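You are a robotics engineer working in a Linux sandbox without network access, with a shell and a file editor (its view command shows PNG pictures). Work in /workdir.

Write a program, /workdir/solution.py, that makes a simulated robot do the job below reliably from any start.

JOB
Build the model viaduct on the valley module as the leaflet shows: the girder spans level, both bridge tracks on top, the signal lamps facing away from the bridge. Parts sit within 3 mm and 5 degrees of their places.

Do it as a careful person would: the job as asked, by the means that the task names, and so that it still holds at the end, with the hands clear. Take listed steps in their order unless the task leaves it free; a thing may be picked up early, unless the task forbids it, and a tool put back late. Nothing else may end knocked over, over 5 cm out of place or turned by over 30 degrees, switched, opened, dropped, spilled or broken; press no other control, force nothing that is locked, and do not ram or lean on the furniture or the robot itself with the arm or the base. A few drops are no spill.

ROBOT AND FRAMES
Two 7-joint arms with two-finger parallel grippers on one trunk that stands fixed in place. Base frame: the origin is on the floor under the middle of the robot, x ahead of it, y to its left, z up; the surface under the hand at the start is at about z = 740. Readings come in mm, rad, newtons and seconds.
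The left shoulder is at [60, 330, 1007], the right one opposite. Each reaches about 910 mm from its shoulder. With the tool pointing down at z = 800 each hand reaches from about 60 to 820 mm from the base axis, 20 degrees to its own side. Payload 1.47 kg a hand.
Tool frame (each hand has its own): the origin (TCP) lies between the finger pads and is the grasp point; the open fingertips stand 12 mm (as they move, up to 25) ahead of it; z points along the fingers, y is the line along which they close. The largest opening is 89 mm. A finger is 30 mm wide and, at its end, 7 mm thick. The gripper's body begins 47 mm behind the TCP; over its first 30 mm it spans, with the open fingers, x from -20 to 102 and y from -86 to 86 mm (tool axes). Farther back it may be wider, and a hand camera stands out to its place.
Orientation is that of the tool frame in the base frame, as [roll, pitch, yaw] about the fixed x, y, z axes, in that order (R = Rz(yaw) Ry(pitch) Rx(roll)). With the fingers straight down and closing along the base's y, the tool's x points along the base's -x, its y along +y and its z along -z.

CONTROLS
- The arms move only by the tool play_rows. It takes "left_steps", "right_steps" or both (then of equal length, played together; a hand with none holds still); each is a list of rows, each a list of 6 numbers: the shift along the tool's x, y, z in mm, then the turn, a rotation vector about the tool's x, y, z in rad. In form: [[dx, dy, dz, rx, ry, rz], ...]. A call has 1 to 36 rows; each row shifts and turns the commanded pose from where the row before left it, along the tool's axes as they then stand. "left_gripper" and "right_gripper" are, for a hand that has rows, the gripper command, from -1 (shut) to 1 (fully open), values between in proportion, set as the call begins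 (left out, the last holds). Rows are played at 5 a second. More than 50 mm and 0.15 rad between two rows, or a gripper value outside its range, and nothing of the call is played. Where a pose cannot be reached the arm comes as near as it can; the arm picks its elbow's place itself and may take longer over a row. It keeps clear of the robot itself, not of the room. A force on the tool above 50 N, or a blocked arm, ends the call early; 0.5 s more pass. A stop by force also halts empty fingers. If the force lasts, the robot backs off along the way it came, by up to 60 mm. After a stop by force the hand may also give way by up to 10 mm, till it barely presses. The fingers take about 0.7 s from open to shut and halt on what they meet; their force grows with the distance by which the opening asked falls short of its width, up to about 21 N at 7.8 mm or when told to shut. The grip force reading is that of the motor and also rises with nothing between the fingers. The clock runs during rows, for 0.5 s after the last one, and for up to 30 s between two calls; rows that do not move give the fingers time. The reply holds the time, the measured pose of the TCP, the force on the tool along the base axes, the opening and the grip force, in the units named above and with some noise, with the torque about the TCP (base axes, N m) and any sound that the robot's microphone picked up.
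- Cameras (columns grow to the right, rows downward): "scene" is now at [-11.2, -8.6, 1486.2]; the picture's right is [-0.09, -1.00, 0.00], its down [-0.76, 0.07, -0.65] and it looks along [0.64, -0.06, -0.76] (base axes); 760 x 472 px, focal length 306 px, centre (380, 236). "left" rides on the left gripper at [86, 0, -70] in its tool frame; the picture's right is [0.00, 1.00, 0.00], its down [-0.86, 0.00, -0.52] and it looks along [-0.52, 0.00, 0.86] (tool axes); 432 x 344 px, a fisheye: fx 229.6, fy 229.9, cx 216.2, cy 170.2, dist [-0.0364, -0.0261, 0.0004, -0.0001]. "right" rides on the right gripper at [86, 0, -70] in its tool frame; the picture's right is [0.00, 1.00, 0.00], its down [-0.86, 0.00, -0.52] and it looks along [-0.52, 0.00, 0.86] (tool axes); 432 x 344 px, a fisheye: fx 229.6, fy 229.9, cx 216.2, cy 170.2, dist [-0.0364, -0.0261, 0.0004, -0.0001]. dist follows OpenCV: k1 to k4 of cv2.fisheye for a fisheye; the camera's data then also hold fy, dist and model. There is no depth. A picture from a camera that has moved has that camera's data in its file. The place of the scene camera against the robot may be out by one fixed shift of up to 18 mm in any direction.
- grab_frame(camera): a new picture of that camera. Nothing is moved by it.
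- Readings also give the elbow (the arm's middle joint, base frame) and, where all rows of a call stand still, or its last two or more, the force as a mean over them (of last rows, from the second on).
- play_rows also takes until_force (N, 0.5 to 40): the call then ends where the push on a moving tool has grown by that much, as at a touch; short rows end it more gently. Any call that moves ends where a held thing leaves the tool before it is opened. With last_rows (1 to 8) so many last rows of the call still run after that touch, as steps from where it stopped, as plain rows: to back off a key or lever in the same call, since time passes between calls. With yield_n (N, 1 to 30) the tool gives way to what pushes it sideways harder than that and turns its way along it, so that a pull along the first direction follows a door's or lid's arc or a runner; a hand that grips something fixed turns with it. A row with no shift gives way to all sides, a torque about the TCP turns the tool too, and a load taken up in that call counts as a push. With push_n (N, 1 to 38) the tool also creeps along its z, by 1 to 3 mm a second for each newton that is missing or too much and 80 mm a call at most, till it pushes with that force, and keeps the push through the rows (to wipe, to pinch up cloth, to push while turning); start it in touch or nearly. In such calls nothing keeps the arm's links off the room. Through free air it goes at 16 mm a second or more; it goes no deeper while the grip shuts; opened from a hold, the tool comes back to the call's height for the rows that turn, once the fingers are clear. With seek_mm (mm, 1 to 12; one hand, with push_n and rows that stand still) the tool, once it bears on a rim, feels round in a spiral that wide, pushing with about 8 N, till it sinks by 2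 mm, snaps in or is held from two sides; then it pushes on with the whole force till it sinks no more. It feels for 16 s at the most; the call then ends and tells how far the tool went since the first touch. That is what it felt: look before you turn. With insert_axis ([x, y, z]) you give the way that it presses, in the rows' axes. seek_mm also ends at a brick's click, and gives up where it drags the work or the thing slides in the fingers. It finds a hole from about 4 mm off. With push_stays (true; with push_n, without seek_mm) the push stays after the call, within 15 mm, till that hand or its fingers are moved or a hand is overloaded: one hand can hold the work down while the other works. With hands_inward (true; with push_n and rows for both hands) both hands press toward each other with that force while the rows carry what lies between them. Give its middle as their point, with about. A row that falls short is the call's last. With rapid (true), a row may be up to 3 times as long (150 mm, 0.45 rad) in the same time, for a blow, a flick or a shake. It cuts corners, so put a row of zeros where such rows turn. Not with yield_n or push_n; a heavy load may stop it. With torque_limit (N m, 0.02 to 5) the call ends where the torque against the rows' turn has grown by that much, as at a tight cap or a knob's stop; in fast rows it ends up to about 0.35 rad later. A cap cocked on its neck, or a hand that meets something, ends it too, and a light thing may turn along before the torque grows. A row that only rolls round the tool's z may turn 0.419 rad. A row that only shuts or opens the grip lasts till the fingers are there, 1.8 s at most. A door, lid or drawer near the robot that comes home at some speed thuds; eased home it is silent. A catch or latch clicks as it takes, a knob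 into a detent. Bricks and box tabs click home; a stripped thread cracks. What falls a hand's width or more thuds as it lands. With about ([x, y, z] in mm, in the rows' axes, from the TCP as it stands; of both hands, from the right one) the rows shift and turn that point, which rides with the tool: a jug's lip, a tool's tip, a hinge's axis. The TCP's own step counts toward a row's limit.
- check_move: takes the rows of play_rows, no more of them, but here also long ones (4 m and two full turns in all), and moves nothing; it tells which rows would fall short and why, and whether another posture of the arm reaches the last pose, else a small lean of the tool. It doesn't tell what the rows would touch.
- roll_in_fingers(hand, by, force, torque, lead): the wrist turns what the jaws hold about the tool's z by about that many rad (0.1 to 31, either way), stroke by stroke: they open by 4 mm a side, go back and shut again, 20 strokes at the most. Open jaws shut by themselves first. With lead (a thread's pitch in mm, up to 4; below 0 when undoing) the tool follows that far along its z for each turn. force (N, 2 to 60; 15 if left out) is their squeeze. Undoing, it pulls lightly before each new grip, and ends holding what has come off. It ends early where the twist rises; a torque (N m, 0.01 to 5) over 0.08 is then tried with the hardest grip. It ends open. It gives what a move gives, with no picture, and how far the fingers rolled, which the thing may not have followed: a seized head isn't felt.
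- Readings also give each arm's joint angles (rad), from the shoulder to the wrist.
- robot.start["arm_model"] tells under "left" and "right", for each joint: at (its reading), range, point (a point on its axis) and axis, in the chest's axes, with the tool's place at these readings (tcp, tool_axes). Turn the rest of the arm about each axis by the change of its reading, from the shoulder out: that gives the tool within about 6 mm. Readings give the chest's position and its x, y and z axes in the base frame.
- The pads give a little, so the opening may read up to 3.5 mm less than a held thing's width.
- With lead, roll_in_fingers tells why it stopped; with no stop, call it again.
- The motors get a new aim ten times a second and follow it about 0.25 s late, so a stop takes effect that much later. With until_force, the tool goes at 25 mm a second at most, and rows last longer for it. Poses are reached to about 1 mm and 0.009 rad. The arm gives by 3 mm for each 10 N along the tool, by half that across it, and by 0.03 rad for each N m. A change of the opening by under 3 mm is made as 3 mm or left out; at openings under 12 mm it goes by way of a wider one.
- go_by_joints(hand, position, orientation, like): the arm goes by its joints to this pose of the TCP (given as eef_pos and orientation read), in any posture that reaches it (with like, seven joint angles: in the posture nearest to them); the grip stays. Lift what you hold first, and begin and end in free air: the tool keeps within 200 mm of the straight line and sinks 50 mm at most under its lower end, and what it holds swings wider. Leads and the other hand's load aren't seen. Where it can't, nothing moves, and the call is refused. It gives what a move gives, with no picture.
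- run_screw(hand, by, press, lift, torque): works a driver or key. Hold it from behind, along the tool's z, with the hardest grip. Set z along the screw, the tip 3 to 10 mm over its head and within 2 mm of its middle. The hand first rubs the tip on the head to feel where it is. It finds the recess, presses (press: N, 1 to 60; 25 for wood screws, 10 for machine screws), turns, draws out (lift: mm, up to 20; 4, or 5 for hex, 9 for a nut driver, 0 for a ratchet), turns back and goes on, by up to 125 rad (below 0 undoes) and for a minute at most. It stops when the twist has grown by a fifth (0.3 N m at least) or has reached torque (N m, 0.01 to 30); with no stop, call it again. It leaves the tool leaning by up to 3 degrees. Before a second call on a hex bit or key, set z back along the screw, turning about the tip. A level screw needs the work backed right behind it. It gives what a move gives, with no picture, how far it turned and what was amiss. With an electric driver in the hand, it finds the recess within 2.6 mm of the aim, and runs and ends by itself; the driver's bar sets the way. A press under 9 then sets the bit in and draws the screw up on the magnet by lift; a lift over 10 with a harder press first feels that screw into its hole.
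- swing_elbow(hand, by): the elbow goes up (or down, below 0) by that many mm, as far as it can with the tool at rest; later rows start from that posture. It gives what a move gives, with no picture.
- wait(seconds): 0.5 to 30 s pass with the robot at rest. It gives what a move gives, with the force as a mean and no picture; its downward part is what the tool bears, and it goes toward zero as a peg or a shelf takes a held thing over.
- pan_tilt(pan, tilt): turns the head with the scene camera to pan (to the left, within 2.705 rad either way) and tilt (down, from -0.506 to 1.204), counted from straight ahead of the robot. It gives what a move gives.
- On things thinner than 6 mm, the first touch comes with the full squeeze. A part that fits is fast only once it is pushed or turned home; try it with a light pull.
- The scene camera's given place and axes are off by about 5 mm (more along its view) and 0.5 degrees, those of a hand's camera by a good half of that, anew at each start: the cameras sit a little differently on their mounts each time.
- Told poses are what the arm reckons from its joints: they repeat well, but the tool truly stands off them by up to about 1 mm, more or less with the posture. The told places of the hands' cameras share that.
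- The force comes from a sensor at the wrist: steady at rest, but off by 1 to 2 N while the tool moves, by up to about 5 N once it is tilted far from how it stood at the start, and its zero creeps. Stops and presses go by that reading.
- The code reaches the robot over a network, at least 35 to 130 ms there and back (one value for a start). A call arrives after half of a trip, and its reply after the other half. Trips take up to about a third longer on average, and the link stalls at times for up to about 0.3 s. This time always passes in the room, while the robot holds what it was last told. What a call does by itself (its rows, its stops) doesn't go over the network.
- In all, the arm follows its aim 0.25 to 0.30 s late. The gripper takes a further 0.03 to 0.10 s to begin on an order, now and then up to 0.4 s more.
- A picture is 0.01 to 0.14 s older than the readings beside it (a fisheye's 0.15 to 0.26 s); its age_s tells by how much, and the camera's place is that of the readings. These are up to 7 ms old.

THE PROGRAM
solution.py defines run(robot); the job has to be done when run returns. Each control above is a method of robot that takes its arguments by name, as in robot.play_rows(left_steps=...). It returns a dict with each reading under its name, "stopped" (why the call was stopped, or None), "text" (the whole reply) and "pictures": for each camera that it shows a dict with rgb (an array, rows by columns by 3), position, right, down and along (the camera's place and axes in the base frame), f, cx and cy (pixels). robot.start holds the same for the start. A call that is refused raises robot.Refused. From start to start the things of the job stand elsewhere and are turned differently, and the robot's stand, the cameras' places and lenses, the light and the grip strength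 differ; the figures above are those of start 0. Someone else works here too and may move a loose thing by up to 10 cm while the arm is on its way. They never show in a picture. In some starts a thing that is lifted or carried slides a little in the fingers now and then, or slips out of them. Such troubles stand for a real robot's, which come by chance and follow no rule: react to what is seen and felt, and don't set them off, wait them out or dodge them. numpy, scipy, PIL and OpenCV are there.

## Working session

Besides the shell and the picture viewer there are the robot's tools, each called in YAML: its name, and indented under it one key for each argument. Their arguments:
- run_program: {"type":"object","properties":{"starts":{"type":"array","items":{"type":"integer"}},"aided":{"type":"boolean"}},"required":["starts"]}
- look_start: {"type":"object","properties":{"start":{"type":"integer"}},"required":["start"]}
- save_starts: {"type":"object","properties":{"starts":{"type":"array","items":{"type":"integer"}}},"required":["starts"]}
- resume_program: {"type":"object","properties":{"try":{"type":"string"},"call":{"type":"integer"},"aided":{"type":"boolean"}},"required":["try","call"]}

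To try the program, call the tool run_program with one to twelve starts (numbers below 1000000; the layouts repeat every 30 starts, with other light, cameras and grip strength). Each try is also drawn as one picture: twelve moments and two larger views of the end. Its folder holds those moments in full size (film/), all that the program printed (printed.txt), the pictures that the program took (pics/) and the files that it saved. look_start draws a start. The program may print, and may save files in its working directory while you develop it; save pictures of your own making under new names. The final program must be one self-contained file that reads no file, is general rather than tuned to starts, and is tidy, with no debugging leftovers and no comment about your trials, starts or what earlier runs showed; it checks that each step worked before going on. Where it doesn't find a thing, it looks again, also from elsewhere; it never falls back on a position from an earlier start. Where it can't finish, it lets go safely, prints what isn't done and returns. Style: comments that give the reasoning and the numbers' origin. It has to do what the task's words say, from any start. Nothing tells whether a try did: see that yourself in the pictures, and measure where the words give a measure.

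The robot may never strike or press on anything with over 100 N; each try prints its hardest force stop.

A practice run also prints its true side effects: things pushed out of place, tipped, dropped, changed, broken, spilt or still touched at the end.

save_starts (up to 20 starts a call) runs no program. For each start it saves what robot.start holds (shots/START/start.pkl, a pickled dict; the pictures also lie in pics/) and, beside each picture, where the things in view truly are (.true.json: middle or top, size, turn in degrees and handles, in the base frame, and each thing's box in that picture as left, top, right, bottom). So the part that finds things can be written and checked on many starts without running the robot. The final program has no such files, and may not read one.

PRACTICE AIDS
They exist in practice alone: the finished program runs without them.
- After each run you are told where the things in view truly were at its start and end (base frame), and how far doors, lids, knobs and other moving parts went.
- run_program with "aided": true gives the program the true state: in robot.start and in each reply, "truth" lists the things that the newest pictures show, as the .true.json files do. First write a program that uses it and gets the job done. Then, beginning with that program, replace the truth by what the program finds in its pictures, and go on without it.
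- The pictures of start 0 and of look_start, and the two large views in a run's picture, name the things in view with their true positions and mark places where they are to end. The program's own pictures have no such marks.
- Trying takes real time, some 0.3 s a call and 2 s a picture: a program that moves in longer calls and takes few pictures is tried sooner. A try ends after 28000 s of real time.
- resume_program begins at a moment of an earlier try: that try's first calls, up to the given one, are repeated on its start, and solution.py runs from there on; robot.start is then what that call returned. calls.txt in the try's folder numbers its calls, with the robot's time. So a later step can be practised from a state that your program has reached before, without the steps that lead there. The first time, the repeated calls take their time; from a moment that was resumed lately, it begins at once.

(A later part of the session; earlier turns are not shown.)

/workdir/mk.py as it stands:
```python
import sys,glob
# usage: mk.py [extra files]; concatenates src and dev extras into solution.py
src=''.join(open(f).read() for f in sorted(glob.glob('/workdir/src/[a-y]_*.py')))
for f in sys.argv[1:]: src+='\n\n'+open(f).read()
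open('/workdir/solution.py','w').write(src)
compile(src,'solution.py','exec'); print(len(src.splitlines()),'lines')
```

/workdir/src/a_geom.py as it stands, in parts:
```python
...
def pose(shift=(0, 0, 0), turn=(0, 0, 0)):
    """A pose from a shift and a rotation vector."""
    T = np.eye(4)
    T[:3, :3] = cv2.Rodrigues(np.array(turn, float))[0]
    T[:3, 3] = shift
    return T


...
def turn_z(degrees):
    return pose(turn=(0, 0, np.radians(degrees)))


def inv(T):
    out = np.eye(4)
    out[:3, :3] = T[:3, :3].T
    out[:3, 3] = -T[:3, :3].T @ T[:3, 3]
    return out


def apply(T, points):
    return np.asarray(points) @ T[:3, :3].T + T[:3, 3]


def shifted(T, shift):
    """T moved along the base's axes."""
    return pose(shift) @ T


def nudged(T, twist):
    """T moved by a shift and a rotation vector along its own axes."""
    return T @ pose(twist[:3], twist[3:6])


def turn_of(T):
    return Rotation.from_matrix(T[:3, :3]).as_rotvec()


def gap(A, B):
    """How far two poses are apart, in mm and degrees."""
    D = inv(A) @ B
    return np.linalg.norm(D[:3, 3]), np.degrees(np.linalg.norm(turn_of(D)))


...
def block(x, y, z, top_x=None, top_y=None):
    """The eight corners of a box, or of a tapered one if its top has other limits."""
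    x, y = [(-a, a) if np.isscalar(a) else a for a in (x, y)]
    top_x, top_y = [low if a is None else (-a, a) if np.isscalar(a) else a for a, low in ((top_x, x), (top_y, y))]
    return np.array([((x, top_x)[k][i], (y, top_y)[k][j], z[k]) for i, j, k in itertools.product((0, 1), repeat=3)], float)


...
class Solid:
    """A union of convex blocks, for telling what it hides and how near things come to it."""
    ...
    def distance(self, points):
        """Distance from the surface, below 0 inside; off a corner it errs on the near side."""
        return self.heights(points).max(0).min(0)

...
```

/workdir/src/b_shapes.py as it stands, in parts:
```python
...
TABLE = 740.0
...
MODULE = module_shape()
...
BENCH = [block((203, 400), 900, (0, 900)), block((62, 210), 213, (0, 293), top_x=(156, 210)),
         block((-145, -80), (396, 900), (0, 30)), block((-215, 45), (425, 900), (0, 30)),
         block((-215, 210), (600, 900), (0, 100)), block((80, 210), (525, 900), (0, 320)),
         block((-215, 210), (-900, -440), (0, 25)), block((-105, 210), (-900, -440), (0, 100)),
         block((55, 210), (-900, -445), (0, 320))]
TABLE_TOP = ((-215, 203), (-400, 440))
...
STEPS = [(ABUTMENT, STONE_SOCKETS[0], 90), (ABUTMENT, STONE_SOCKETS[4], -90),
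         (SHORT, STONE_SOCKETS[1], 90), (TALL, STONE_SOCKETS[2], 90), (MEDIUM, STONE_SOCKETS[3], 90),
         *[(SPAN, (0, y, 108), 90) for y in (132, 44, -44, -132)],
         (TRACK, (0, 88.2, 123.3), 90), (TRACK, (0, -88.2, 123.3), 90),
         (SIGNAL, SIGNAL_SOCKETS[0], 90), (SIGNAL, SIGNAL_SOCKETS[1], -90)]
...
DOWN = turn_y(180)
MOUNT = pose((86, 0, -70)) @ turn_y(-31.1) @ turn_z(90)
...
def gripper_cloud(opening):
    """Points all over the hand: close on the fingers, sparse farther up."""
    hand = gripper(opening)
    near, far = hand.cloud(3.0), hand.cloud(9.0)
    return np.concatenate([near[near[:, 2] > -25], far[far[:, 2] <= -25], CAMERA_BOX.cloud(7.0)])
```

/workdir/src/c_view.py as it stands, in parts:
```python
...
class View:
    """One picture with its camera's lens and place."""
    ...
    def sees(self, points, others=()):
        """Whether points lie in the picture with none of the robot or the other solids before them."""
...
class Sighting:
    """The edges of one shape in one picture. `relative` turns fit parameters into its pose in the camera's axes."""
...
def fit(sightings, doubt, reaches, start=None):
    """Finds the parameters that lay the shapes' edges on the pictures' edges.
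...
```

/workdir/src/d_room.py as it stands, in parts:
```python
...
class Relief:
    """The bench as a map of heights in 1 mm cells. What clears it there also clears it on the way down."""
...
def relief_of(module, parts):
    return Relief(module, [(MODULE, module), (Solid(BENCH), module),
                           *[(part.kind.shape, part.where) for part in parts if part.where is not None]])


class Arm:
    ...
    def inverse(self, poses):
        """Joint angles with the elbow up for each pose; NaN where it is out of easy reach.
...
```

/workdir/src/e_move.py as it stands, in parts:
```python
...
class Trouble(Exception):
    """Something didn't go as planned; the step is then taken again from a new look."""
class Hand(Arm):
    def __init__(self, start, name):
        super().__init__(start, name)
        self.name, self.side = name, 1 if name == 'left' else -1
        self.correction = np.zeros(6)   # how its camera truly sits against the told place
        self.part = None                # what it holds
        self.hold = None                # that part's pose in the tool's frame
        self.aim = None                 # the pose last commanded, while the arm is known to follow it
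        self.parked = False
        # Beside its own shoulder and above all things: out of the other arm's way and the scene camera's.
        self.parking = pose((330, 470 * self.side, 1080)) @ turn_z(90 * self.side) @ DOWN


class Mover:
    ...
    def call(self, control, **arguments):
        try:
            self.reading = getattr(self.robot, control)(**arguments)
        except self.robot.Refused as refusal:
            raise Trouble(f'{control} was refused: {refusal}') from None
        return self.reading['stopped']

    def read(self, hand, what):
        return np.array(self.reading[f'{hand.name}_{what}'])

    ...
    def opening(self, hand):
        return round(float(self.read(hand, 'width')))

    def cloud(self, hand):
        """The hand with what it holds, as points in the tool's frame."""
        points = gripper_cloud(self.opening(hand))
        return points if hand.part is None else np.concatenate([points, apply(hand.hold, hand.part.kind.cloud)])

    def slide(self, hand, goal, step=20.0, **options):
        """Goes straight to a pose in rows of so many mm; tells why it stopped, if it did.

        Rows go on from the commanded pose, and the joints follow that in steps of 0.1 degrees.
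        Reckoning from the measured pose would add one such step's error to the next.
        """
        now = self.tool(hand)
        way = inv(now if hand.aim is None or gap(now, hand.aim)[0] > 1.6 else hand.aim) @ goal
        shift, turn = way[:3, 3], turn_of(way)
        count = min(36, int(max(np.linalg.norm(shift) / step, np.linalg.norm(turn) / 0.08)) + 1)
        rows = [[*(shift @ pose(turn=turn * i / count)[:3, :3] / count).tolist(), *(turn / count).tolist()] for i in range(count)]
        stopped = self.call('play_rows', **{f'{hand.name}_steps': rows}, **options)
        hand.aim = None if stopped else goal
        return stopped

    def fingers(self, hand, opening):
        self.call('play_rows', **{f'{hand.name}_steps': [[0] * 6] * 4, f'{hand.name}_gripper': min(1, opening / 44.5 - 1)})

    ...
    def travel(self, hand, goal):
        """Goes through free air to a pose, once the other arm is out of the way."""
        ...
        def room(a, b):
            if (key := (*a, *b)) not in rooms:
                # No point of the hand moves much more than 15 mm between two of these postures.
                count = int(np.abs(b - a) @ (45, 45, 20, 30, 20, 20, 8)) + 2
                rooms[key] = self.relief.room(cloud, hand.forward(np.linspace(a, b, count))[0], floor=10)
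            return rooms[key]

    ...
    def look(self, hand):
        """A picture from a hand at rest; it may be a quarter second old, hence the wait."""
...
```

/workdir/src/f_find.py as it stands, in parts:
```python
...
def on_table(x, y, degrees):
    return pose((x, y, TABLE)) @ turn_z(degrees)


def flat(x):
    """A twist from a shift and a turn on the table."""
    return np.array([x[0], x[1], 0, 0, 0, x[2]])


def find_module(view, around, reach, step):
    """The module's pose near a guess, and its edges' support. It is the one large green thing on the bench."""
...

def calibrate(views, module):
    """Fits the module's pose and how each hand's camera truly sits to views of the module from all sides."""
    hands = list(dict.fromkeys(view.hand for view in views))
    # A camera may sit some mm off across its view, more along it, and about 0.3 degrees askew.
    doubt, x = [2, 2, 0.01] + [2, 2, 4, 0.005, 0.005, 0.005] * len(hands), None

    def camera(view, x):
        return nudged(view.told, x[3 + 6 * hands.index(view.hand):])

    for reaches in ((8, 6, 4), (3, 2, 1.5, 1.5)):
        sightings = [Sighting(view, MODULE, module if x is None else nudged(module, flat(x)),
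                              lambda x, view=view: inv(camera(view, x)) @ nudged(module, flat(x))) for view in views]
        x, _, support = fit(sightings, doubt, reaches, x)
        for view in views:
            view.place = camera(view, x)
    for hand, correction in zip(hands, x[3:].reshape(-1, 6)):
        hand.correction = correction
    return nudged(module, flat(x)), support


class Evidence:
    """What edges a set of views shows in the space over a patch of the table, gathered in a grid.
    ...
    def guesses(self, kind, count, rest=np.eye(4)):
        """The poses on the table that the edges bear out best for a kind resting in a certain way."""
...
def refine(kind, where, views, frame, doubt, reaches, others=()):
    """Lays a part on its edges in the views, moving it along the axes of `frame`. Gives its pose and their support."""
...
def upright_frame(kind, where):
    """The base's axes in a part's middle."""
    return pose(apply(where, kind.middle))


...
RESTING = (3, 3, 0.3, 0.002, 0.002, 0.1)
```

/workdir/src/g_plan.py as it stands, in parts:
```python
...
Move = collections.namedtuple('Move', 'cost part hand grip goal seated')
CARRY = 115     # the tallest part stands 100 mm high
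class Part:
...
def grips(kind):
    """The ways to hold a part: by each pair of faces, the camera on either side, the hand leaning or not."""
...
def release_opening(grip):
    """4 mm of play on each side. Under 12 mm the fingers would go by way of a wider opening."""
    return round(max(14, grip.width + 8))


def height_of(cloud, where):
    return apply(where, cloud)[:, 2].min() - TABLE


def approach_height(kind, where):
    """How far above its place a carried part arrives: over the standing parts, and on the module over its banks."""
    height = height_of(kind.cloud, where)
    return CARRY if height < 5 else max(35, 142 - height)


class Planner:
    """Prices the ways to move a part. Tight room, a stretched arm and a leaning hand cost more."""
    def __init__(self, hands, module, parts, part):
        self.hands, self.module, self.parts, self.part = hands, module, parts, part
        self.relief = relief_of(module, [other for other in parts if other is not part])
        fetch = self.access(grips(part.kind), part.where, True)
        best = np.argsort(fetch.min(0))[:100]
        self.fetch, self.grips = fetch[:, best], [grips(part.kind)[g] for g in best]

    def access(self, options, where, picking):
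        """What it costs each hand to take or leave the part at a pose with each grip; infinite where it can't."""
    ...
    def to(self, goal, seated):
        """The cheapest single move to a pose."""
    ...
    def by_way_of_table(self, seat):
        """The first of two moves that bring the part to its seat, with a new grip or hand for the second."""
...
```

```bash
cd /workdir && for r in 009 010 011; do echo $r; tail -54 runs/${r}_start0/printed.txt | cut -c1-90 | awk 'NR%2==0' ; done | head -70
```

```text
009
hand [653.7 -39.7] -0.149 0.41
(0, 0, 0) [-0.1 -0.4 -0.4] [ 0.  -0.4 -0.5] [ 0.0002 -0.     -0.002 ]
(0, 0, 0) [ 0.   1.  -0.8] [ 0.   0.9 -0.5] [ 0.0002 -0.     -0.002 ]
(0, 0, -30) [ 0.5 -0.2 -0.3] [ 0.5 -0.3 -0.2] [0.0002 0.001  0.007 ]
(0.5, 0, 0) [0.5 0.2 0. ] [0.4 0.2 0. ] [-0.001  0.    -0.002]
(0.5, 0, 0) [-0.8  0.5  0.1] [-0.7  0.4  0.1] [-0.001  0.    -0.002]
(0, 0.5, 0) [ 0.1 -0.2  0. ] [ 0.1 -0.3  0. ] [ 0.0082 -0.     -0.002 ]
(1, -1, 0) [-0.4  0.5  0.4] [-0.5  0.6  0.4] [-0.    -0.    -0.002]
(1, -1, 0) [ 0.6 -0.5  0.2] [ 0.6 -0.5  0.1] [-0.    -0.    -0.002]
(0, 0, 30) [-0.1  0.1 -0.1] [ 0.   0.1 -0.1] [-0.    -0.    -0.002]
133.3
010
unreachable right -60 320 250 0
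one row [0.08 0.35 0.4 ] [ 0.0042 -0.002  -0.    ] 82.6
one row [0.13 0.49 0.  ] [0. 0. 0.] 84.2
one row [-0.05 -0.49  0.7 ] [ 0.0022  0.     -0.    ] 85.9
3mm rows [ 0.84 -0.27 -0.2 ] [ 0.0022  0.     -0.    ] 88.2
3mm rows [ 0.03  0.01 -0.6 ] [ 0.0022  0.     -0.    ] 91.4
3mm rows [-0.28 -0.32  0.3 ] [0. 0. 0.] 94.7
1mm rows [0.74 0.2  0.2 ] [0. 0. 0.] 99.1
1mm rows [-0.47  0.25 -1.4 ] [0. 0. 0.] 105.3
1mm rows [ 0.26 -0.26 -1.1 ] [0. 0. 0.] 112.2
force 3mm [ 0.25  0.34 -0.6 ] [0. 0. 0.] 117.2
force 3mm [0.35 0.3  0.2 ] [0. 0. 0.] 120.5
force 3mm [ 0.14  0.24 -1.  ] [ 0.0022  0.     -0.    ] 123.5
force 1mm [ 0.04 -0.35 -0.8 ] [0. 0. 0.] 128.3
force 1mm [-0.4  -1.03 -0.3 ] [0. 0. 0.] 134.8
force 1mm [-0.03  0.37 -0.2 ] [0. 0. 0.] 141.1
rock [-0.13 -0.02 -0.3 ] [ 0.0025 -0.0003 -0.0044] 145.3
rock [ 0.57 -0.62  0.5 ] [-0.0002 -0.0022  0.0015] 147.3
rock [-0.03 -0.82  0.6 ] [-0.0001 -0.0013 -0.0023] 149.4
rock [-0.53  0.18  0.2 ] [-0.0032 -0.0024 -0.0063] 151.4
go [-0.16 -0.14 -0.87] [-0.0007 -0.0009 -0.0006] 153.3
go [-0.48 -0.22 -0.33] [ 0.003   0.0025 -0.0027] 155.7
go [-0.15 -0.4   0.06] [-0.0026  0.0029 -0.0037] 158.2
go [-0.37 -0.01 -0.45] [ 0.0007 -0.0031  0.0037] 160.9
go [-0.07  0.07 -0.51] [ 0.0014 -0.0004 -0.002 ] 163.2
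go [ 0.23 -0.2  -0.26] [-0.0026 -0.0006  0.0022] 165.6
167.0
011
y [ 501.3 -200.1  950.1] [ 3.141e+00 -2.000e-03  1.571e+00] [ 0.333 -0.014 -0.047  2.108  
y [ 501.3 -200.1  950.1] [ 3.141e+00 -2.000e-03  1.571e+00] [ 0.333 -0.014 -0.047  2.108  
z [ 501.3 -200.1  950.1] [ 3.141e+00 -2.000e-03  1.571e+00] [ 0.333 -0.014 -0.047  2.107  
z [ 501.3 -200.1  950.1] [ 3.141e+00 -2.000e-03  1.571e+00] [ 0.333 -0.014 -0.047  2.107  
z [ 501.4 -200.1  949.1] [ 3.141e+00 -2.000e-03  1.571e+00] [ 0.333 -0.014 -0.047  2.11   
z [ 501.4 -200.1  949.1] [ 3.141e+00 -2.000e-03  1.571e+00] [ 0.333 -0.014 -0.047  2.11   
zx [ 501.4 -200.2  943.6] [ 3.141e+00 -2.000e-03  1.571e+00] [ 3.330e-01 -7.000e-03 -4.700
zx [ 501.9 -200.1  938.8] [ 3.141e+00 -2.000e-03  1.571e+00] [ 3.330e-01  0.000e+00 -4.700
zx [ 502.  -199.4  933.5] [ 3.141e+00 -2.000e-03  1.571e+00] [ 3.330e-01  7.000e-03 -4.500
zx [ 501.4 -198.9  928.2] [ 3.141e+00 -2.000e-03  1.571e+00] [ 3.330e-01  1.200e-02 -4.500
zx [ 501.7 -198.8  923.3] [ 3.141e+00 -2.000e-03  1.571e+00] [ 3.330e-01  1.900e-02 -4.500
zx [ 501.8 -198.7  918.5] [ 3.141e+00 -2.000e-03  1.571e+00] [ 0.333  0.026 -0.045  2.157 
zx [ 501.6 -198.5  908.4] [ 3.141e+00 -2.000e-03  1.571e+00] [ 0.332  0.038 -0.044  2.173 
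rz [ 501.6 -198.5  908.5] [ 3.141e+00 -2.000e-03  1.571e+00] [ 0.332  0.038 -0.044  2.173 
rz [ 501.6 -198.6  908.5] [-3.142e+00 -2.000e-03  1.562e+00] [ 0.332  0.038 -0.044  2.173 
rz [ 501.6 -198.6  908.5] [-3.142e+00 -2.000e-03  1.562e+00] [ 0.332  0.038 -0.044  2.173 
rz [ 501.6 -198.6  908.5] [ 3.141e+00 -1.000e-03  1.553e+00] [ 0.332  0.038 -0.044  2.173 
rz [ 501.6 -198.6  908.5] [ 3.141e+00 -1.000e-03  1.553e+00] [ 0.332  0.038 -0.044  2.173 
ry [ 501.6 -198.6  908.5] [ 3.141e+00 -1.000e-03  1.553e+00] [ 0.332  0.038 -0.044  2.173 
ry [ 501.5 -198.7  908.4] [ 3.14  -0.01   1.552] [ 0.33   0.037 -0.045  2.176  0.014  0.92
ry [ 501.6 -198.7  908.5] [ 3.14  -0.01   1.553] [ 0.33   0.037 -0.045  2.176  0.014  0.92
ry [ 501.6 -198.7  908.5] [ 3.14  -0.01   1.553] [ 0.33   0.037 -0.045  2.176  0.014  0.92
ry [ 501.6 -198.8  908.5] [ 3.14  -0.019  1.553] [ 0.328  0.033 -0.047  2.18   0.024  0.92
x3 [ 502.2 -191.8  908.4] [ 3.14  -0.019  1.553] [ 0.335  0.042 -0.038  2.169  0.023  0.92
x3 [ 501.9 -185.7  908.3] [ 3.14  -0.019  1.553] [ 0.34   0.047 -0.033  2.164  0.023  0.92
x3 [ 502.4 -179.4  908.7] [ 3.14  -0.019  1.553] [ 0.347  0.054 -0.026  2.155  0.023  0.92
x3 [ 502.4 -172.7  908.7] [ 3.14  -0.019  1.553] [ 0.354  0.059 -0.019  2.147  0.023  0.92
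```

```bash
cd /workdir && python3 - <<'E'
s=open('src/e_move.py').read()
a=s.index('    def slide('); b=s.index('    def fingers(')
s=s[:a]+'''    def commanded(self, hand):
        """The pose that the next row goes on from. The joints follow it in steps of 0.1 degrees, so
        reckoning from the measured pose would add one such step's error to the next."""
        now = self.tool(hand)
        return now if hand.aim is None or gap(now, hand.aim)[0] > 1.6 else hand.aim

    def slide(self, hand, *poses, step=20.0, **options):
        """Goes straight from pose to pose in rows of so many mm; tells why it stopped, if it did."""
        rows = []
        for begin, end in zip((self.commanded(hand), *poses), poses):
            way = inv(begin) @ end
            shift, turn = way[:3, 3], turn_of(way)
            count = int(max(np.linalg.norm(shift) / step, np.linalg.norm(turn) / 0.08)) + 1
            rows += [[*(shift @ pose(turn=turn * i / count)[:3, :3] / count).tolist(), *(turn / count).tolist()] for i in range(count)]
        for first in range(0, len(rows), 36):
            hand.aim = None
            if stopped := self.call('play_rows', **{f'{hand.name}_steps': rows[first:first + 36]}, **options):
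                return stopped
        hand.aim = poses[-1]
        return None

    def lower(self, hand, goal, **options):
        """Goes down to a pose, coming straight over it in the first 4 mm."""
        drop = self.commanded(hand)[2, 3] - goal[2, 3]
        return self.slide(hand, *[shifted(goal, (0, 0, drop - 4))] * (drop > 6), goal, **options)

    def rise(self, hand, height):
        return self.slide(hand, shifted(self.commanded(hand), (0, 0, height)), step=12.0)

'''+s[b:]
s=s.replace("[shifted(goal, (0, 0, drop - 4))] * (drop > 6)","[shifted(goal, (0, 0, drop - 4))] * int(drop > 6)")
open('src/e_move.py','w').write(s)

s=open('src/f_find.py').read()
s=s.replace('''def calibrate(views, module):''','''def calibrate(views, module, others=()):''')
s=s.replace('''lambda x, view=view: inv(camera(view, x)) @ nudged(module, flat(x))) for view in views]''','''lambda x, view=view: inv(camera(view, x)) @ nudged(module, flat(x)), others) for view in views]''')
s+='''

def overlap(kind, where, solids):
    """How deep a part would lie in the solids."""
    return max(-solid.distance(apply(inv(place) @ where, kind.cloud)).min() for solid, place in solids)


def search(views, module, wanted, others):
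    """Finds the loose parts on the table, as many of each kind as are wanted. Gives their kinds and poses."""
    evidence, finds = Evidence(views, module, *TABLE_TOP), []
    for kind, count in wanted.items():
        for _, guess in evidence.guesses(kind, count + 3):
            middle = apply(guess, kind.middle)
            near = sorted((view for view in views if view.sees(middle[None], others)[0]),
                          key=lambda view: np.linalg.norm(view.place[:3, 3] - middle))[:5]
            if len(near) > 1 and overlap(kind, guess, others) < 4:
                # What isn't the same both ways round looks much the same from afar, so both are tried.
                finds += [(*refine(kind, guess @ turn_z(degrees), near, upright_frame(kind, guess), RESTING, (4, 3, 2, 1.5), others), kind)
                          for degrees in (0, 180)[:3 - len(kind.turns)]]
    # One kind fits some edges of another, but the true kind has the better support and takes the place.
    found, left = [], collections.Counter(wanted)
    for where, support, kind in sorted(finds, key=lambda find: -find[1]):
        if left[kind] and support > 0.5 and all(overlap(kind, where, [(k.hull, w)]) < 2 and overlap(k, w, [(kind.hull, where)]) < 2
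                                                for k, w in found):
            found.append((kind, where))
            left[kind] -= 1
    return found


def find_in_hand(kind, hold, view, others):
    """A held part's pose in the tool's frame, and its support.

    The pads fix it across the grip. Along them it is within a millimetre of where it was, unless
    it has slid or swung, so other places are tried too and taken if they fit clearly better.
    """
    pads = view.tool @ pose((0, 0, 10))
    local, reaches = inv(pads) @ view.tool @ hold, (4, 3, 2, 1.5)
    where, support = refine(kind, pads @ local, [view], pads, (1, 0.7, 0.8, 0.01, 0.02, 0.01), reaches, others)
    tries = [refine(kind, nudged(pads, (x, 0, z, 0, swing, 0)) @ local, [view], pads, (3, 0.7, 3, 0.01, 0.08, 0.02), reaches, others)
             for x, z, swing in itertools.product((-5, 0, 5), (0, 6), (-0.12, 0, 0.12))]
    best = max(tries, key=lambda found: found[1])
    if best[1] > support + 0.04:
        where, support = best
    return inv(view.tool) @ where, support


def site_shift(view, seat, solids, others):
    """Where the things round a seat appear against where they are reckoned to be.

    The arm's small errors move the camera with them, so what is seen in one picture with the held
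    part is a better guide than the reckoning. They come to about 0.7 mm.
    """
    frame, sightings = pose(seat[:3, 3]), []
    for shape, where in solids:
        near = np.linalg.norm(apply(where, shape.points) - seat[:3, 3], axis=1) < 110
        sightings.append(Sighting(view, shape, where, lambda x, where=where: inv(view.place) @ nudged(frame, x) @ inv(frame) @ where,
                                  [other for other in solids if other[1] is not where] + others, near))
    x, _, support = fit(sightings, (0.7, 0.7, 0.5, 1e-4, 1e-4, 0.002), (3, 2, 1.5))
    return nudged(frame, x) @ inv(frame), support
'''
open('src/f_find.py','w').write(s)
E
cat > src/h_job.py <<'E'


# ---------------------------------------------------------------- the job

# Where the left hand's camera stands for a survey, in the module's frame, and which way it looks; the
# right hand's views are their mirror images. Together they show every part of the table from several sides.
SURVEY = [((-260, 60, 250), 0), ((-250, 290, 250), 0), ((-60, 320, 250), 0), ((-75, 60, 215), 0), ((-130, 10, 250), 90),
          ((0, 0, 220), 90), ((-10, 190, 270), 90), ((-110, 430, 250), 270), ((20, 410, 250), 270), ((0, 130, 220), 270)]


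class Builder(Mover):
    def __init__(self, robot):
        super().__init__(robot)
        self.module = None
        self.parts = []         # those that are built in, held, or known to be on the table
        self.stale = True       # whether the table has to be surveyed before the next move

    def solids(self, but=None):
        return [(MODULE, self.module), *[(part.kind.shape, part.where) for part in self.parts
                                         if part.where is not None and part is not but]]

    # ------------------------------------------------------------ seeing where things are

    def locate_module(self):
        """Finds the module from the head, then closely from a hand above it."""
        for hand in self.hands:
            self.travel(hand, hand.parking)
        for (pan, tilt), hand in zip(((-0.1, 0.88), (0.15, 0.8), (-0.35, 0.95), (-0.1, 0.7)), self.hands * 2):
            self.call('pan_tilt', pan=pan, tilt=tilt)
            self.call('wait', seconds=0.5)
            scene = View(self.robot.grab_frame(camera='scene')['pictures']['scene'])
            rough, support = find_module(scene, on_table(600, 0, 0), 250, 10)
            if support < 0.5:
                continue
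            self.relief = relief_of(rough, [])
            self.travel(hand, rough @ pose((-120, 0, 260)) @ DOWN)
            view = self.look(hand)
            self.module, support = calibrate([view], find_module(view, rough, 40, 4)[0])
            note('module', self.module[:2, 3], turn_of(self.module)[2], support)
            if support > 0.65:
                return
            self.module = None
            self.travel(hand, hand.parking)
        raise Trouble('the valley module was not found')

    def survey(self):
        """Looks over the whole table with both hands and finds every part that isn't built in."""
        if self.module is None:
            self.locate_module()
        self.parts = [part for part in self.parts if part.built]
        built = self.solids()[1:]
        # Until the parts are found, one may stand anywhere on the table.
        self.relief = Relief(self.module, [*self.solids(), (Solid([*BENCH, block(215, 430, (0, 102))]), self.module)])
        views = []
        for hand in self.hands:
            self.fingers(hand, 89)
            for (x, y, z), heading in SURVEY:
                poses = [self.module @ pose((x, y * hand.side, z + higher)) @ turn_z((heading + more) * hand.side) @ DOWN @ pose(-MOUNT[:3, 3])
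                         for higher in (0, 40, 80) for more in (0, 15, 30, 45)]
                joints = hand.inverse(poses)
                good = (joints[:, 2] == 0) & (joints[:, 6] < 2.2) & (self.relief.room(self.cloud(hand), poses) >= 8)
                if good.any():
                    self.travel(hand, poses[good.argmax()])
                    views.append(self.look(hand))
        module, support = calibrate(views, self.module, built)
        note('survey', len(views), module[:2, 3], turn_of(module)[2], support)
        if support < 0.6:
            self.module = None
            raise Trouble('the module is no longer where it was')
        for part in self.parts:
            part.where = module @ inv(self.module) @ part.where
        self.module = module
        wanted = collections.Counter(kind for kind, _, _ in STEPS) - collections.Counter(part.kind for part in self.parts)
        self.parts += [Part(kind, where) for kind, where in search(views, module, wanted, self.solids())]
        self.stale = False

    def confirm(self, part, view):
        """Whether a loose part still shows where it is thought to be; if so, its pose is made more exact."""
        where, support = refine(part.kind, part.where, [view], upright_frame(part.kind, part.where),
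                                (1.5, 1.5, 0.3, 0.002, 0.002, 0.03), (3, 2, 1.5), self.solids(but=part))
        note('confirm', part.kind.name, gap(part.where, where), support)
        if support > 0.45:
            part.where = where
        return support > 0.45

    def check_neighbours(self, view, around):
        """Makes sure that the loose parts near a place haven't been moved, as far as the view shows them."""
        for part in self.parts:
            if part.built or part.where is None or np.linalg.norm(part.where[:2, 3] - around[:2, 3]) > 180:
                continue
            sighting = Sighting(view, part.kind.rough, part.where, lambda x: inv(view.place) @ shifted(part.where, (*x, 0)), self.solids(but=part))
            if len(sighting.points) > 0.3 * len(part.kind.rough.points):
                support = fit([sighting], (1, 1), (2, 1.5))[2]
                note('near', part.kind.name, support)
                if support < 0.3:
                    self.stale = True
                    raise Trouble(f'a {part.kind.name} has been moved')

    # ------------------------------------------------------------ taking a part

    def pick(self, move):
        hand, part, grip = move.hand, move.part, move.grip
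        self.relief = relief_of(self.module, self.parts)
        self.fingers(hand, grip.opening)
        tips = height_of(gripper_cloud(grip.opening), part.where @ grip.onset)
        top = apply(part.where, part.kind.cloud)[:, 2].max() - TABLE
        # Someone may move the part while the arm is on its way, so it is looked at from high up and again from close by.
        self.travel(hand, shifted(part.where @ grip.onset, (0, 0, max(40, CARRY - tips))))
        view = self.look(hand)
        self.check_neighbours(view, part.where)
        self.stale = not self.confirm(part, view)
        if not self.stale and CARRY > top + 25:
            self.stale = bool(self.lower(hand, shifted(part.where @ grip.onset, (0, 0, top + 12 - tips)), step=8.0))
            self.stale |= not self.confirm(part, self.look(hand))
        if self.stale:
            raise Trouble(f'the {part.kind.name} has been moved')
        self.stale = True
        if self.lower(hand, part.where @ grip.onset, step=4.0, until_force=6):
            raise Trouble(f'the fingers met something beside the {part.kind.name}')
        dx, _, dz = (inv(part.where @ grip.onset) @ self.tool(hand))[:3, 3]
        self.fingers(hand, 0)
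        note('shut', self.read(hand, 'width'), self.read(hand, 'gripper_force'), self.read(hand, 'wrist_force'))
        if not grip.width - 3.6 < self.read(hand, 'width') < grip.opening - 2:
            self.fingers(hand, grip.opening)
            raise Trouble(f'the fingers did not close on the {part.kind.name}')
        hand.part, hand.hold, hand.grip = part, inv(grip.tool @ pose((dx, 0, dz))), grip
        lift = max(40, CARRY - height_of(part.kind.cloud, part.where))
        part.where, self.stale = None, False
        self.relief = relief_of(self.module, self.parts)
        if stopped := self.rise(hand, lift):
            raise Trouble(f'lifting the {part.kind.name}: {stopped}')

    # ------------------------------------------------------------ setting a part down

    def sight(self, hand, goal, seated):
        """Looks at the held part and at its place together. Updates the hold and gives the place as it appears."""
        view, kind = self.look(hand), hand.part.kind
        hold, support = find_in_hand(kind, hand.hold, view, self.solids())
        change = inv(hand.hold @ pose(-hand.hold[:3, 3] @ hand.hold[:3, :3])) @ hold @ pose(-hand.hold[:3, 3] @ hand.hold[:3, :3])
        note('hold', change[:3, 3], np.degrees(turn_of(change)), support)
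        if support < 0.4:
            raise Trouble(f'the {kind.name} is not to be seen in the hand')
        hand.hold = hold
        if not seated:
            self.check_neighbours(view, goal)
            return goal
        shift, support = site_shift(view, goal, [(MODULE, self.module)] + [(p.kind.shape, p.where) for p in self.parts if p.built],
                                    [(kind.shape, view.tool @ hold)])
        note('site', (shift @ goal - goal)[:3, 3], support)
        return shift @ goal

    def line_up(self, hand, goal, seated, height):
        """Holds the part square at a height over its place. Gives the tool's pose that would set it there."""
        for _ in range(4):
            place = self.sight(hand, goal, seated)
            tool, held = place @ inv(hand.hold), self.tool(hand) @ hand.hold
            if self.relief.room(gripper_cloud(release_opening(hand.grip)), tool, floor=0)[0] < 1 or np.isnan(hand.inverse(tool)[0, 0]):
                raise Trouble(f'the {hand.part.kind.name} has slid too far in the fingers')
            off = inv(place) @ held
            # The arm ignores turns under 0.009 rad, so those are left: what counts is where the part's foot lands.
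            askew = np.abs(turn_of(off))
            note('off', off[:3, 3], turn_of(off) * 1000)
            if np.linalg.norm(off[:2, 3]) < 3 and askew.max() < 0.015 and askew[2] * hand.part.kind.high[0] < 0.5:
                aim = self.commanded(hand).copy()
                aim[:3, 3] = self.tool(hand)[:3, 3] + place[:3, 3] - held[:3, 3]
                return aim
            # A wider swing out and back gets the arm to make even a small turn.
            over = shifted(place, (0, 0, height))
            self.slide(hand, shifted(over, (0, 0, 4)) @ turn_z(1.5) @ inv(hand.hold), over @ inv(hand.hold), step=6.0)
        return tool

    def set_down(self, hand, goal, seated):
        """Carries the held part to a pose, lowers it till it bears there and lets go."""
        part = hand.part
        pauses = part.kind.pauses if seated else (15,)
        heights = (approach_height(part.kind, goal), *pauses)
        self.travel(hand, shifted(goal @ inv(hand.hold), (0, 0, heights[0])))
        for height, lower in zip(heights, heights[1:]):
            tool = self.line_up(hand, goal, seated, height)
            if self.lower(hand, shifted(tool, (0, 0, lower)), step=5.0, until_force=5):
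                raise Trouble(f'the {part.kind.name} met something above its place')
        for _ in range(5):
            tool = self.line_up(hand, goal, seated, pauses[-1])
            stopped = self.lower(hand, shifted(tool, (0, 0, -2)), step=1.2, until_force=5)
            short = self.tool(hand)[2, 3] - tool[2, 3]
            note('down', (self.tool(hand) - tool)[:3, 3], bool(stopped), self.read(hand, 'wrist_force'))
            if short < 1.5:
                break
            self.rise(hand, pauses[-1] - short)
        else:
            raise Trouble(f'the {part.kind.name} does not go in')
        self.fingers(hand, release_opening(hand.grip))
        hand.part, part.where, part.built = None, goal, seated
        self.rise(hand, 40)
        view = self.look(hand)
        where, support = refine(part.kind, goal, [view], upright_frame(part.kind, goal), (1.5, 1.5, 1.5, 0.02, 0.02, 0.02),
                                (4, 3, 2, 1.5), self.solids(but=part))
        note('left', (inv(goal) @ where)[:3, 3], np.degrees(turn_of(inv(goal) @ where)), support)
        self.rise(hand, max(5, CARRY - height_of(self.cloud(hand), self.tool(hand))))

    # ------------------------------------------------------------ the leaflet's steps

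    def plan(self, kind, seat):
        """The next move toward filling a seat. Seats and parts of a kind both go from left to right."""
        for part in sorted((p for p in self.parts if p.kind is kind and not p.built), key=lambda p: -p.where[1, 3]):
            planner = Planner(self.hands, self.module, self.parts, part)
            if np.isinf(planner.fetch.min()):
                continue
            move = planner.to(seat, True)
            if move.cost > 3:
                relay = planner.by_way_of_table(seat)
                move = min(move, relay, key=lambda m: m.cost + (m.grip.cost if m.seated else 1))
            if np.isfinite(move.cost):
                return move
        self.stale = True
        raise Trouble(f'no {kind.name} was found within reach')

    def recover(self):
        for hand in self.hands:
            if hand.part is not None:
                raise RuntimeError('still holding')
            if not hand.parked:
                self.rise(hand, max(5, CARRY - height_of(self.cloud(hand), self.tool(hand))))

    def take_step(self, kind, at, turn):
        for _ in range(8):
            try:
                if self.stale:
                    self.survey()
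                move = self.plan(kind, self.module @ pose(at) @ turn_z(turn))
                note('MOVE', kind.name, move.hand.name, move.cost, move.grip.width, np.degrees(np.arccos(-move.grip.tool[2, 2].clip(-1, 1))), move.seated, self.reading['clock'])
                self.pick(move)
                self.set_down(move.hand, move.goal, move.seated)
                if move.seated:
                    return True
            except Trouble as trouble:
                print(f'{kind.name}: {trouble}')
                self.recover()
        return False


def run(robot):
    builder = Builder(robot)
    for kind, at, turn in STEPS:
        if not builder.take_step(kind, at, turn):
            break
    for hand in builder.hands:
        builder.travel(hand, hand.parking)
E
sed -i "s/^        self.hold = None                # that part's pose in the tool's frame/        self.grip = None                # how it took that\n&/" src/e_move.py
cat > x_dev.py <<'E'
import pickle,traceback,time
_LOG=open('notes.txt','w'); _REC=[]
def _f(a):
    if isinstance(a,str) or isinstance(a,(bool,int,np.bool_)): return str(a)
    a=np.asarray(a,float)
    return f'{float(a):.2f}' if a.ndim==0 else '['+' '.join(f'{v:.1f}' for v in a)+']'
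def note(*a):
    _LOG.write(('\n' if a[0] in('MOVE','survey','module','PRINT') else '\n  ' if a[0] in ('hold','down','shut','left','confirm') else ' | ')+' '.join(map(_f,a))); _LOG.flush()
_print=print
def print(*a): _print(*a); note('PRINT',*map(str,a))
class Spy:
    def __init__(s,r): s.r=r; s.start=r.start; s.Refused=r.Refused; s.pic=None; s.n=0
    def __getattr__(s,n):
        def f(**k):
            o=getattr(s.r,n)(**k); s.n+=1
            if n=='grab_frame': s.pic=o
            elif o['stopped'] and 'as much as was asked' not in o['stopped']: note('PRINT','call',s.n,n,o['stopped'][:100])
            if 'heard' in o['text'] or 'sound' in o['text']: note('PRINT','call',s.n,[l for l in o['text'].split('\n') if 'heard' in l or 'sound' in l])
            return o
        return f
_look=Builder.look
def _spy_look(self,hand):
    v=_look(self,hand); o=self.robot.pic
    _REC.append(dict(pic=o['pictures'][hand.name],truth=o.get('truth'),hand=hand.name,tool=v.tool,corr=hand.correction.copy(),opening=self.opening(hand),module=self.module,call=self.robot.n,
        parts=[(p.kind.name,p.where,p.built) for p in self.parts],held=hand.part and hand.part.kind.name,hold=hand.hold))
    note('#'+str(len(_REC)-1)); return v
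Builder.look=_spy_look
_run=run
def run(robot):
    try: _run(Spy(robot))
    except Exception: _print(traceback.format_exc()[-700:])
    pickle.dump(_REC,open('rec.pkl','wb')); _LOG.write('\n'); _LOG.close()
E
python3 mk.py x_dev.py
```

```text
1349 lines
```

run_program:
  starts: [2]
  aided: true

```text
start 2: the program ran to its end; ended at 326 s after 199 calls; force stops 0; side effects: none; picture: runs/015_start2/film.png
truly, at the start (base frame, mm): short stone pier middle [428.0, -466.0, 774.0], turned -35.0 degrees; tall stone pier middle [588.0, 137.0, 790.0], turned -80.0 degrees; medium stone pier middle [522.0, 159.0, 782.0], turned -149.0 degrees; stone abutment middle [387.0, 200.0, 770.0], turned 97.0 degrees; bridge track middle [374.0, -48.0, 745.0], turned -92.0 degrees; track signal middle [406.0, 117.0, 781.0], turned -164.0 degrees; stone abutment middle [373.0, -454.0, 770.0], turned -90.0 degrees; bridge track middle [395.0, -258.0, 745.0], turned -90.0 degrees; track signal middle [453.0, -282.0, 781.0], turned -172.0 degrees; girder span middle [660.0, 210.0, 750.0], turned 47.0 degrees; girder span middle [438.0, -32.0, 750.0], turned 70.0 degrees; girder span middle [449.0, -181.0, 750.0], turned -78.0 degrees; girder span middle [518.0, -450.0, 750.0], turned -35.0 degrees; valley module middle [547.0, -140.0, 808.0], turned -90.0 degrees; green plug middle [378.0, -590.0, 746.0], turned -90.0 degrees; viaduct leaflet middle [682.0, -140.0, 885.0], turned -90.0 degrees
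truly, at the end (base frame, mm): short stone pier middle [547.0, -53.0, 820.0], turned -90.0 degrees; tall stone pier middle [547.0, -140.0, 804.0], turned -90.0 degrees; medium stone pier middle [547.0, -228.0, 812.0], turned -90.0 degrees; stone abutment middle [547.0, 36.0, 842.0], turned 90.0 degrees; bridge track middle [374.0, -48.0, 745.0], turned -92.0 degrees; track signal middle [406.0, 117.0, 781.0], turned -164.0 degrees; stone abutment middle [547.0, -316.0, 842.0], turned -90.0 degrees; bridge track middle [395.0, -258.0, 745.0], turned -90.0 degrees; track signal middle [453.0, -282.0, 781.0], turned -172.0 degrees; girder span middle [662.0, 208.0, 750.0], turned 46.0 degrees; girder span middle [438.0, -32.0, 750.0], turned 70.0 degrees; girder span middle [449.0, -181.0, 750.0], turned -78.0 degrees; girder span middle [518.0, -450.0, 750.0], turned -35.0 degrees; truck frame middle [540.0, 300.0, 748.0], turned -90.0 degrees; truck frame middle [540.0, 395.0, 748.0], turned -90.0 degrees; wheelset middle [430.0, 274.0, 754.0], turned -90.0 degrees
girder span: lifting the girder span: stopped in row 7 (left hand): the held thing left the tool; the commanded pose is now the measured one
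art.kind.name}: {stopped}')
<run_path>.Trouble: lifting the girder span: stopped in row 7 (left hand): the held thing left the tool; the commanded pose is now the measured one

During handling of the above exception, another exception occurred:

Traceback (most recent call last):
  File "solution.py", line 1347, in run
    try: _run(Spy(robot))
         ~~~~^^^^^^^^^^^^
  File "solution.py", line 1312, in run
    if not builder.take_step(kind, at, turn):
           ~~~~~~~~~~~~~~~~~^^^^^^^^^^^^^^^^
  File "solution.py", line 1305, in take_step
    self.recover()
    ~~~~~~~~~~~~^^
  File "solution.py", line 1288, in recover
    raise RuntimeError('still holding')
RuntimeError: still holding
```

```bash
cd /workdir; cat runs/015_start2/notes.txt | cut -c1-260
```

```text
 | #0
module [547.9 -139.1] 0.00 0.78 | #1 | #2 | #3 | #4 | #5 | #6 | #7 | #8 | #9 | #10 | #11 | #12 | #13 | #14 | #15 | #16 | #17 | #18 | #19
survey 19 [547.3 -139.7] -0.00 0.83
MOVE abutment left 0.74 38 0.00 True 93.00 | #20 | near medium pier 0.82 | near signal 0.68 | near abutment 0.70
  confirm abutment [0.6 0.2] 0.70 | #21
  confirm abutment [0.8 0.7] 0.59
  shut 38.00 27.20 [-0.5 -0.2 0.8] | #22
  hold [-2.1 -0.0 1.6] [-0.1 0.3 0.0] 0.91 | site [-0.0 -0.9 0.1] 0.89 | off [-1.5 0.6 71.5] [-1.0 0.4 0.4] | #23
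  hold [-0.1 0.1 0.4] [0.2 -0.5 0.2] 0.90 | site [0.0 -1.2 0.3] 0.82 | off [0.7 0.8 15.4] [2.8 -7.7 2.7]
  down [-0.4 0.1 1.3] True [0.0 -0.1 0.4] | #24
  left [-1.1 -0.0 -0.2] [-0.0 -0.1 -0.2] 0.88
MOVE abutment right 2.71 38 30.00 True 141.40 | #25 | near short pier 0.73 | near girder span 0.74 | near abutment 0.87
  confirm abutment [0.5 0.2] 0.87 | #26
  confirm abutment [0.2 0.3] 0.89
  shut 38.00 27.70 [0.3 -0.7 0.2] | #27
  hold [0.1 0.1 -0.4] [0.1 0.1 -0.4] 0.84 | site [-0.2 0.2 -0.1] 0.90 | off [0.2 0.3 69.9] [-0.4 0.9 -10.8] | #28
  hold [-0.2 -0.0 0.1] [-0.0 0.2 -0.1] 0.79 | site [-0.3 0.2 -0.1] 0.88 | off [-0.1 0.1 14.6] [-0.5 5.1 -10.9]
  down [0.0 -0.1 -0.3] False [-0.8 -0.5 2.5] | #29
  left [-0.6 0.2 -1.0] [0.3 1.1 0.1] 0.77
MOVE short pier right 0.22 38 0.00 True 184.30 | #30 | near short pier 0.86 | near girder span 0.95
  confirm short pier [0.7 0.1] 0.86 | #31
  confirm short pier [0.3 0.1] 0.88
  shut 37.60 27.80 [0.1 -0.3 0.4] | #32
  hold [0.3 -0.0 0.1] [0.4 -0.8 -0.1] 0.81 | site [-0.2 0.3 -0.1] 0.94 | off [0.8 0.3 96.6] [3.6 -10.7 -0.2] | #33
  hold [0.1 -0.1 0.1] [-0.2 0.2 0.1] 0.84 | site [-0.2 0.6 -0.1] 0.86 | off [-0.3 -0.4 15.3] [2.1 -6.9 1.1]
  down [0.1 0.3 0.0] False [-0.6 -0.7 2.3] | #34
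  left [0.2 0.2 -0.2] [0.1 -0.4 0.1] 0.81
MOVE tall pier left 0.40 38 10.00 True 221.40 | #35 | near medium pier 0.83 | near tall pier 0.78 | near girder span 0.87
  confirm tall pier [0.3 0.1] 0.77
  shut 37.60 27.90 [0.2 0.2 3.0] | #36
  hold [-0.0 0.2 -0.2] [-0.1 0.1 -0.2] 0.79 | site [-0.0 -0.7 -0.0] 0.87 | off [0.7 -0.6 127.7] [-1.9 4.9 -4.6] | #37
  hold [-0.3 -0.1 -0.2] [-0.1 0.0 0.1] 0.86 | site [-0.2 -0.6 0.4] 0.81 | off [0.4 -0.8 13.0] [-2.0 4.9 -1.9]
  down [0.2 -0.1 -0.8] False [-0.7 -2.3 2.2] | #38
  left [-0.7 0.1 0.5] [-0.1 0.7 -0.4] 0.77
MOVE medium pier right 0.52 24 0.00 True 264.40 | #39 | near medium pier 0.80 | near signal 0.83 | near girder span 0.75
  confirm medium pier [0.6 0.6] 0.81 | #40
  confirm medium pier [0.2 0.0] 0.83
  shut 23.60 27.70 [0.0 0.1 1.7] | #41
  hold [0.6 -0.1 -0.7] [-0.5 0.2 -0.2] 0.86 | site [-0.3 -0.0 0.2] 0.78 | off [0.5 -1.3 111.1] [-11.5 1.4 -9.5] | #42
  hold [-0.3 -0.2 -0.2] [0.0 0.2 -0.1] 0.78 | site [-0.1 -0.0 0.5] 0.82 | off [-0.7 0.3 13.3] [-12.2 4.2 -9.4]
  down [0.5 -0.1 -0.5] False [-1.0 -0.6 2.9] | #43
  left [1.3 -0.1 0.5] [-0.9 -0.6 0.4] 0.82
MOVE girder span left 0.22 28 0.00 True 306.60 | #44 | near girder span 0.84
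  confirm girder span [0.3 0.0] 0.84 | #45
  confirm girder span [0.6 0.0] 0.79
  shut 28.00 27.40 [-0.1 0.3 0.7]
PRINT call 199 play_rows stopped in row 7 (left hand): the held thing left the tool; the commanded pose is now the measured o
PRINT girder span: lifting the girder span: stopped in row 7 (left hand): the held thing left the tool; the commanded pose is now the measured one
```

View /workdir/runs/015_start2/film.png

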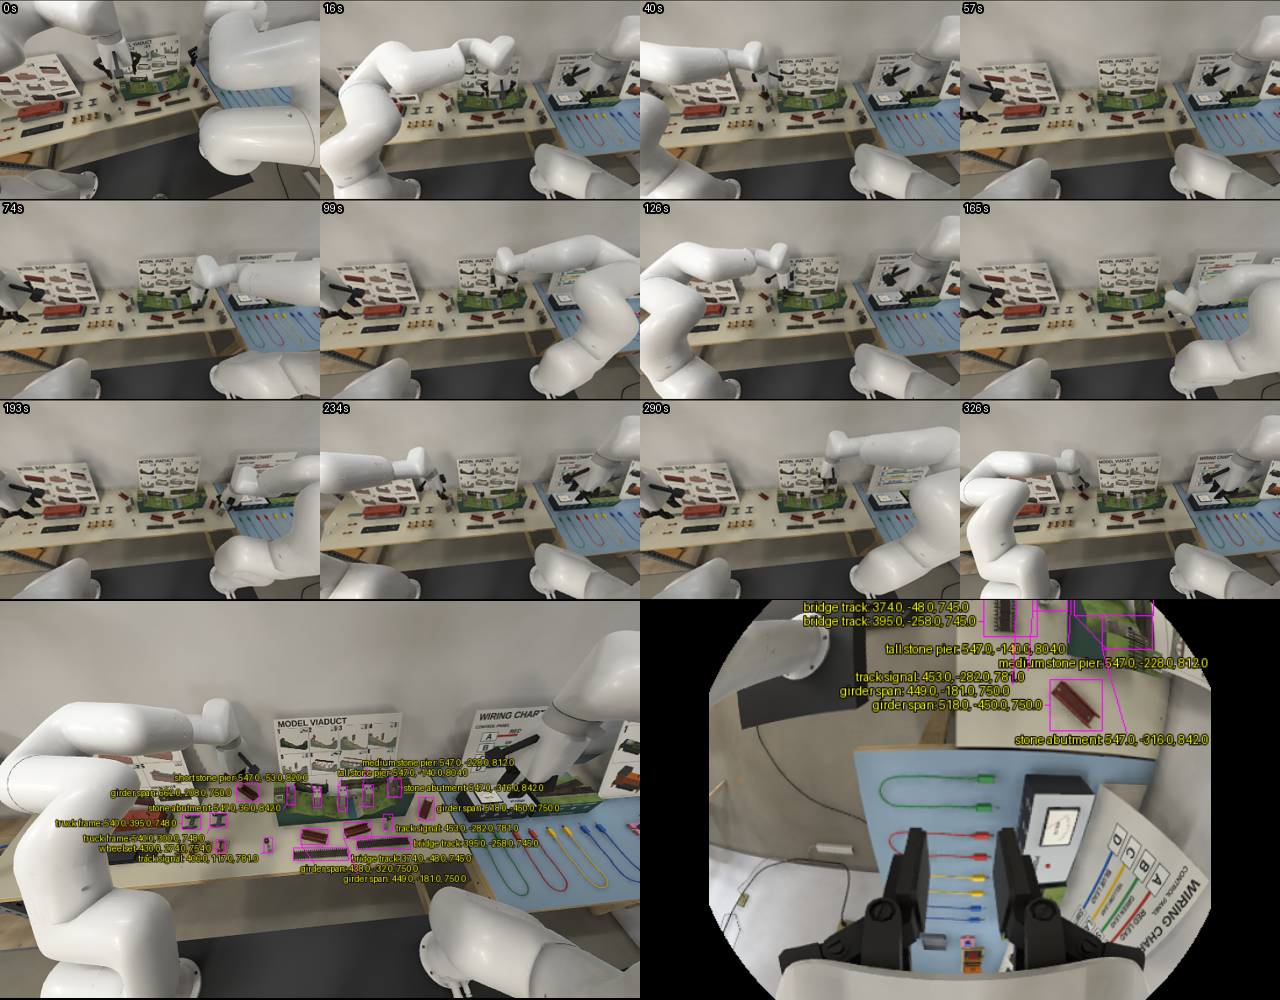

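```bash
cd /workdir && python3 - <<'E'
s=open('src/g_plan.py').read()
s=s.replace('''        fetch = self.access(grips(part.kind), part.where, True)
        best = np.argsort(fetch.min(0))[:100]
        self.fetch, self.grips = fetch[:, best], [grips(part.kind)[g] for g in best]
''','''        if holder := next((hand for hand in hands if hand.part is part), None):
            self.grips = [holder.grip._replace(tool=inv(holder.hold))]
            self.fetch = np.array([[0 if hand is holder else np.inf] for hand in hands])
        else:
            fetch = self.access(grips(part.kind), part.where, True)
            best = np.argsort(fetch.min(0))[:100]
            self.fetch, self.grips = fetch[:, best], [grips(part.kind)[g] for g in best]
''')
s+='''
    def aside(self, near, clear_of=None):
        """A move to the bare table near a point, and a hand's breadth from another if that is given."""
        spots = (spot for spot in self.spots(near) if clear_of is None or np.linalg.norm(spot[:2, 3] - clear_of) > 170)
        best = Move(np.inf, *[None] * 5)
        for count, spot in enumerate(itertools.islice(spots, 200)):
            best = min(best, self.to(spot, False), key=lambda move: move.cost)
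            if best.cost < self.fetch.min() + 0.5 + count / 10:
                break
        return best
'''
open('src/g_plan.py','w').write(s)
s=open('src/h_job.py').read()
a=s.index('    def recover('); b=s.index('    def take_step(')
s=s[:a]+'''    def recover(self):
        """Leaves the hands empty and clear after a trouble: what is still held is set down on the table."""
        self.call('wait', seconds=1.0)
        for hand in self.hands:
            if hand.part is not None and self.read(hand, 'width') < max(1.0, hand.grip.width - 3.6):
                hand.part, self.stale = None, True
            if not hand.parked:
                self.rise(hand, max(5, CARRY - height_of(self.cloud(hand), self.tool(hand))))
            if hand.part is not None:
                move = Planner(self.hands, self.module, self.parts, hand.part).aside(self.tool(hand)[:2, 3])
                self.set_down(hand, move.goal, False)

'''+s[b:]
s=s.replace('''            if np.isfinite(move.cost):
                return move
        self.stale = True
''','''            if np.isfinite(move.cost):
                return move
        self.stale = True
''').replace("for _ in range(8):\n            try","for _ in range(3):\n            try")
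open('src/h_job.py','w').write(s)
E
python3 mk.py x_dev.py
```

```text
1368 lines
```

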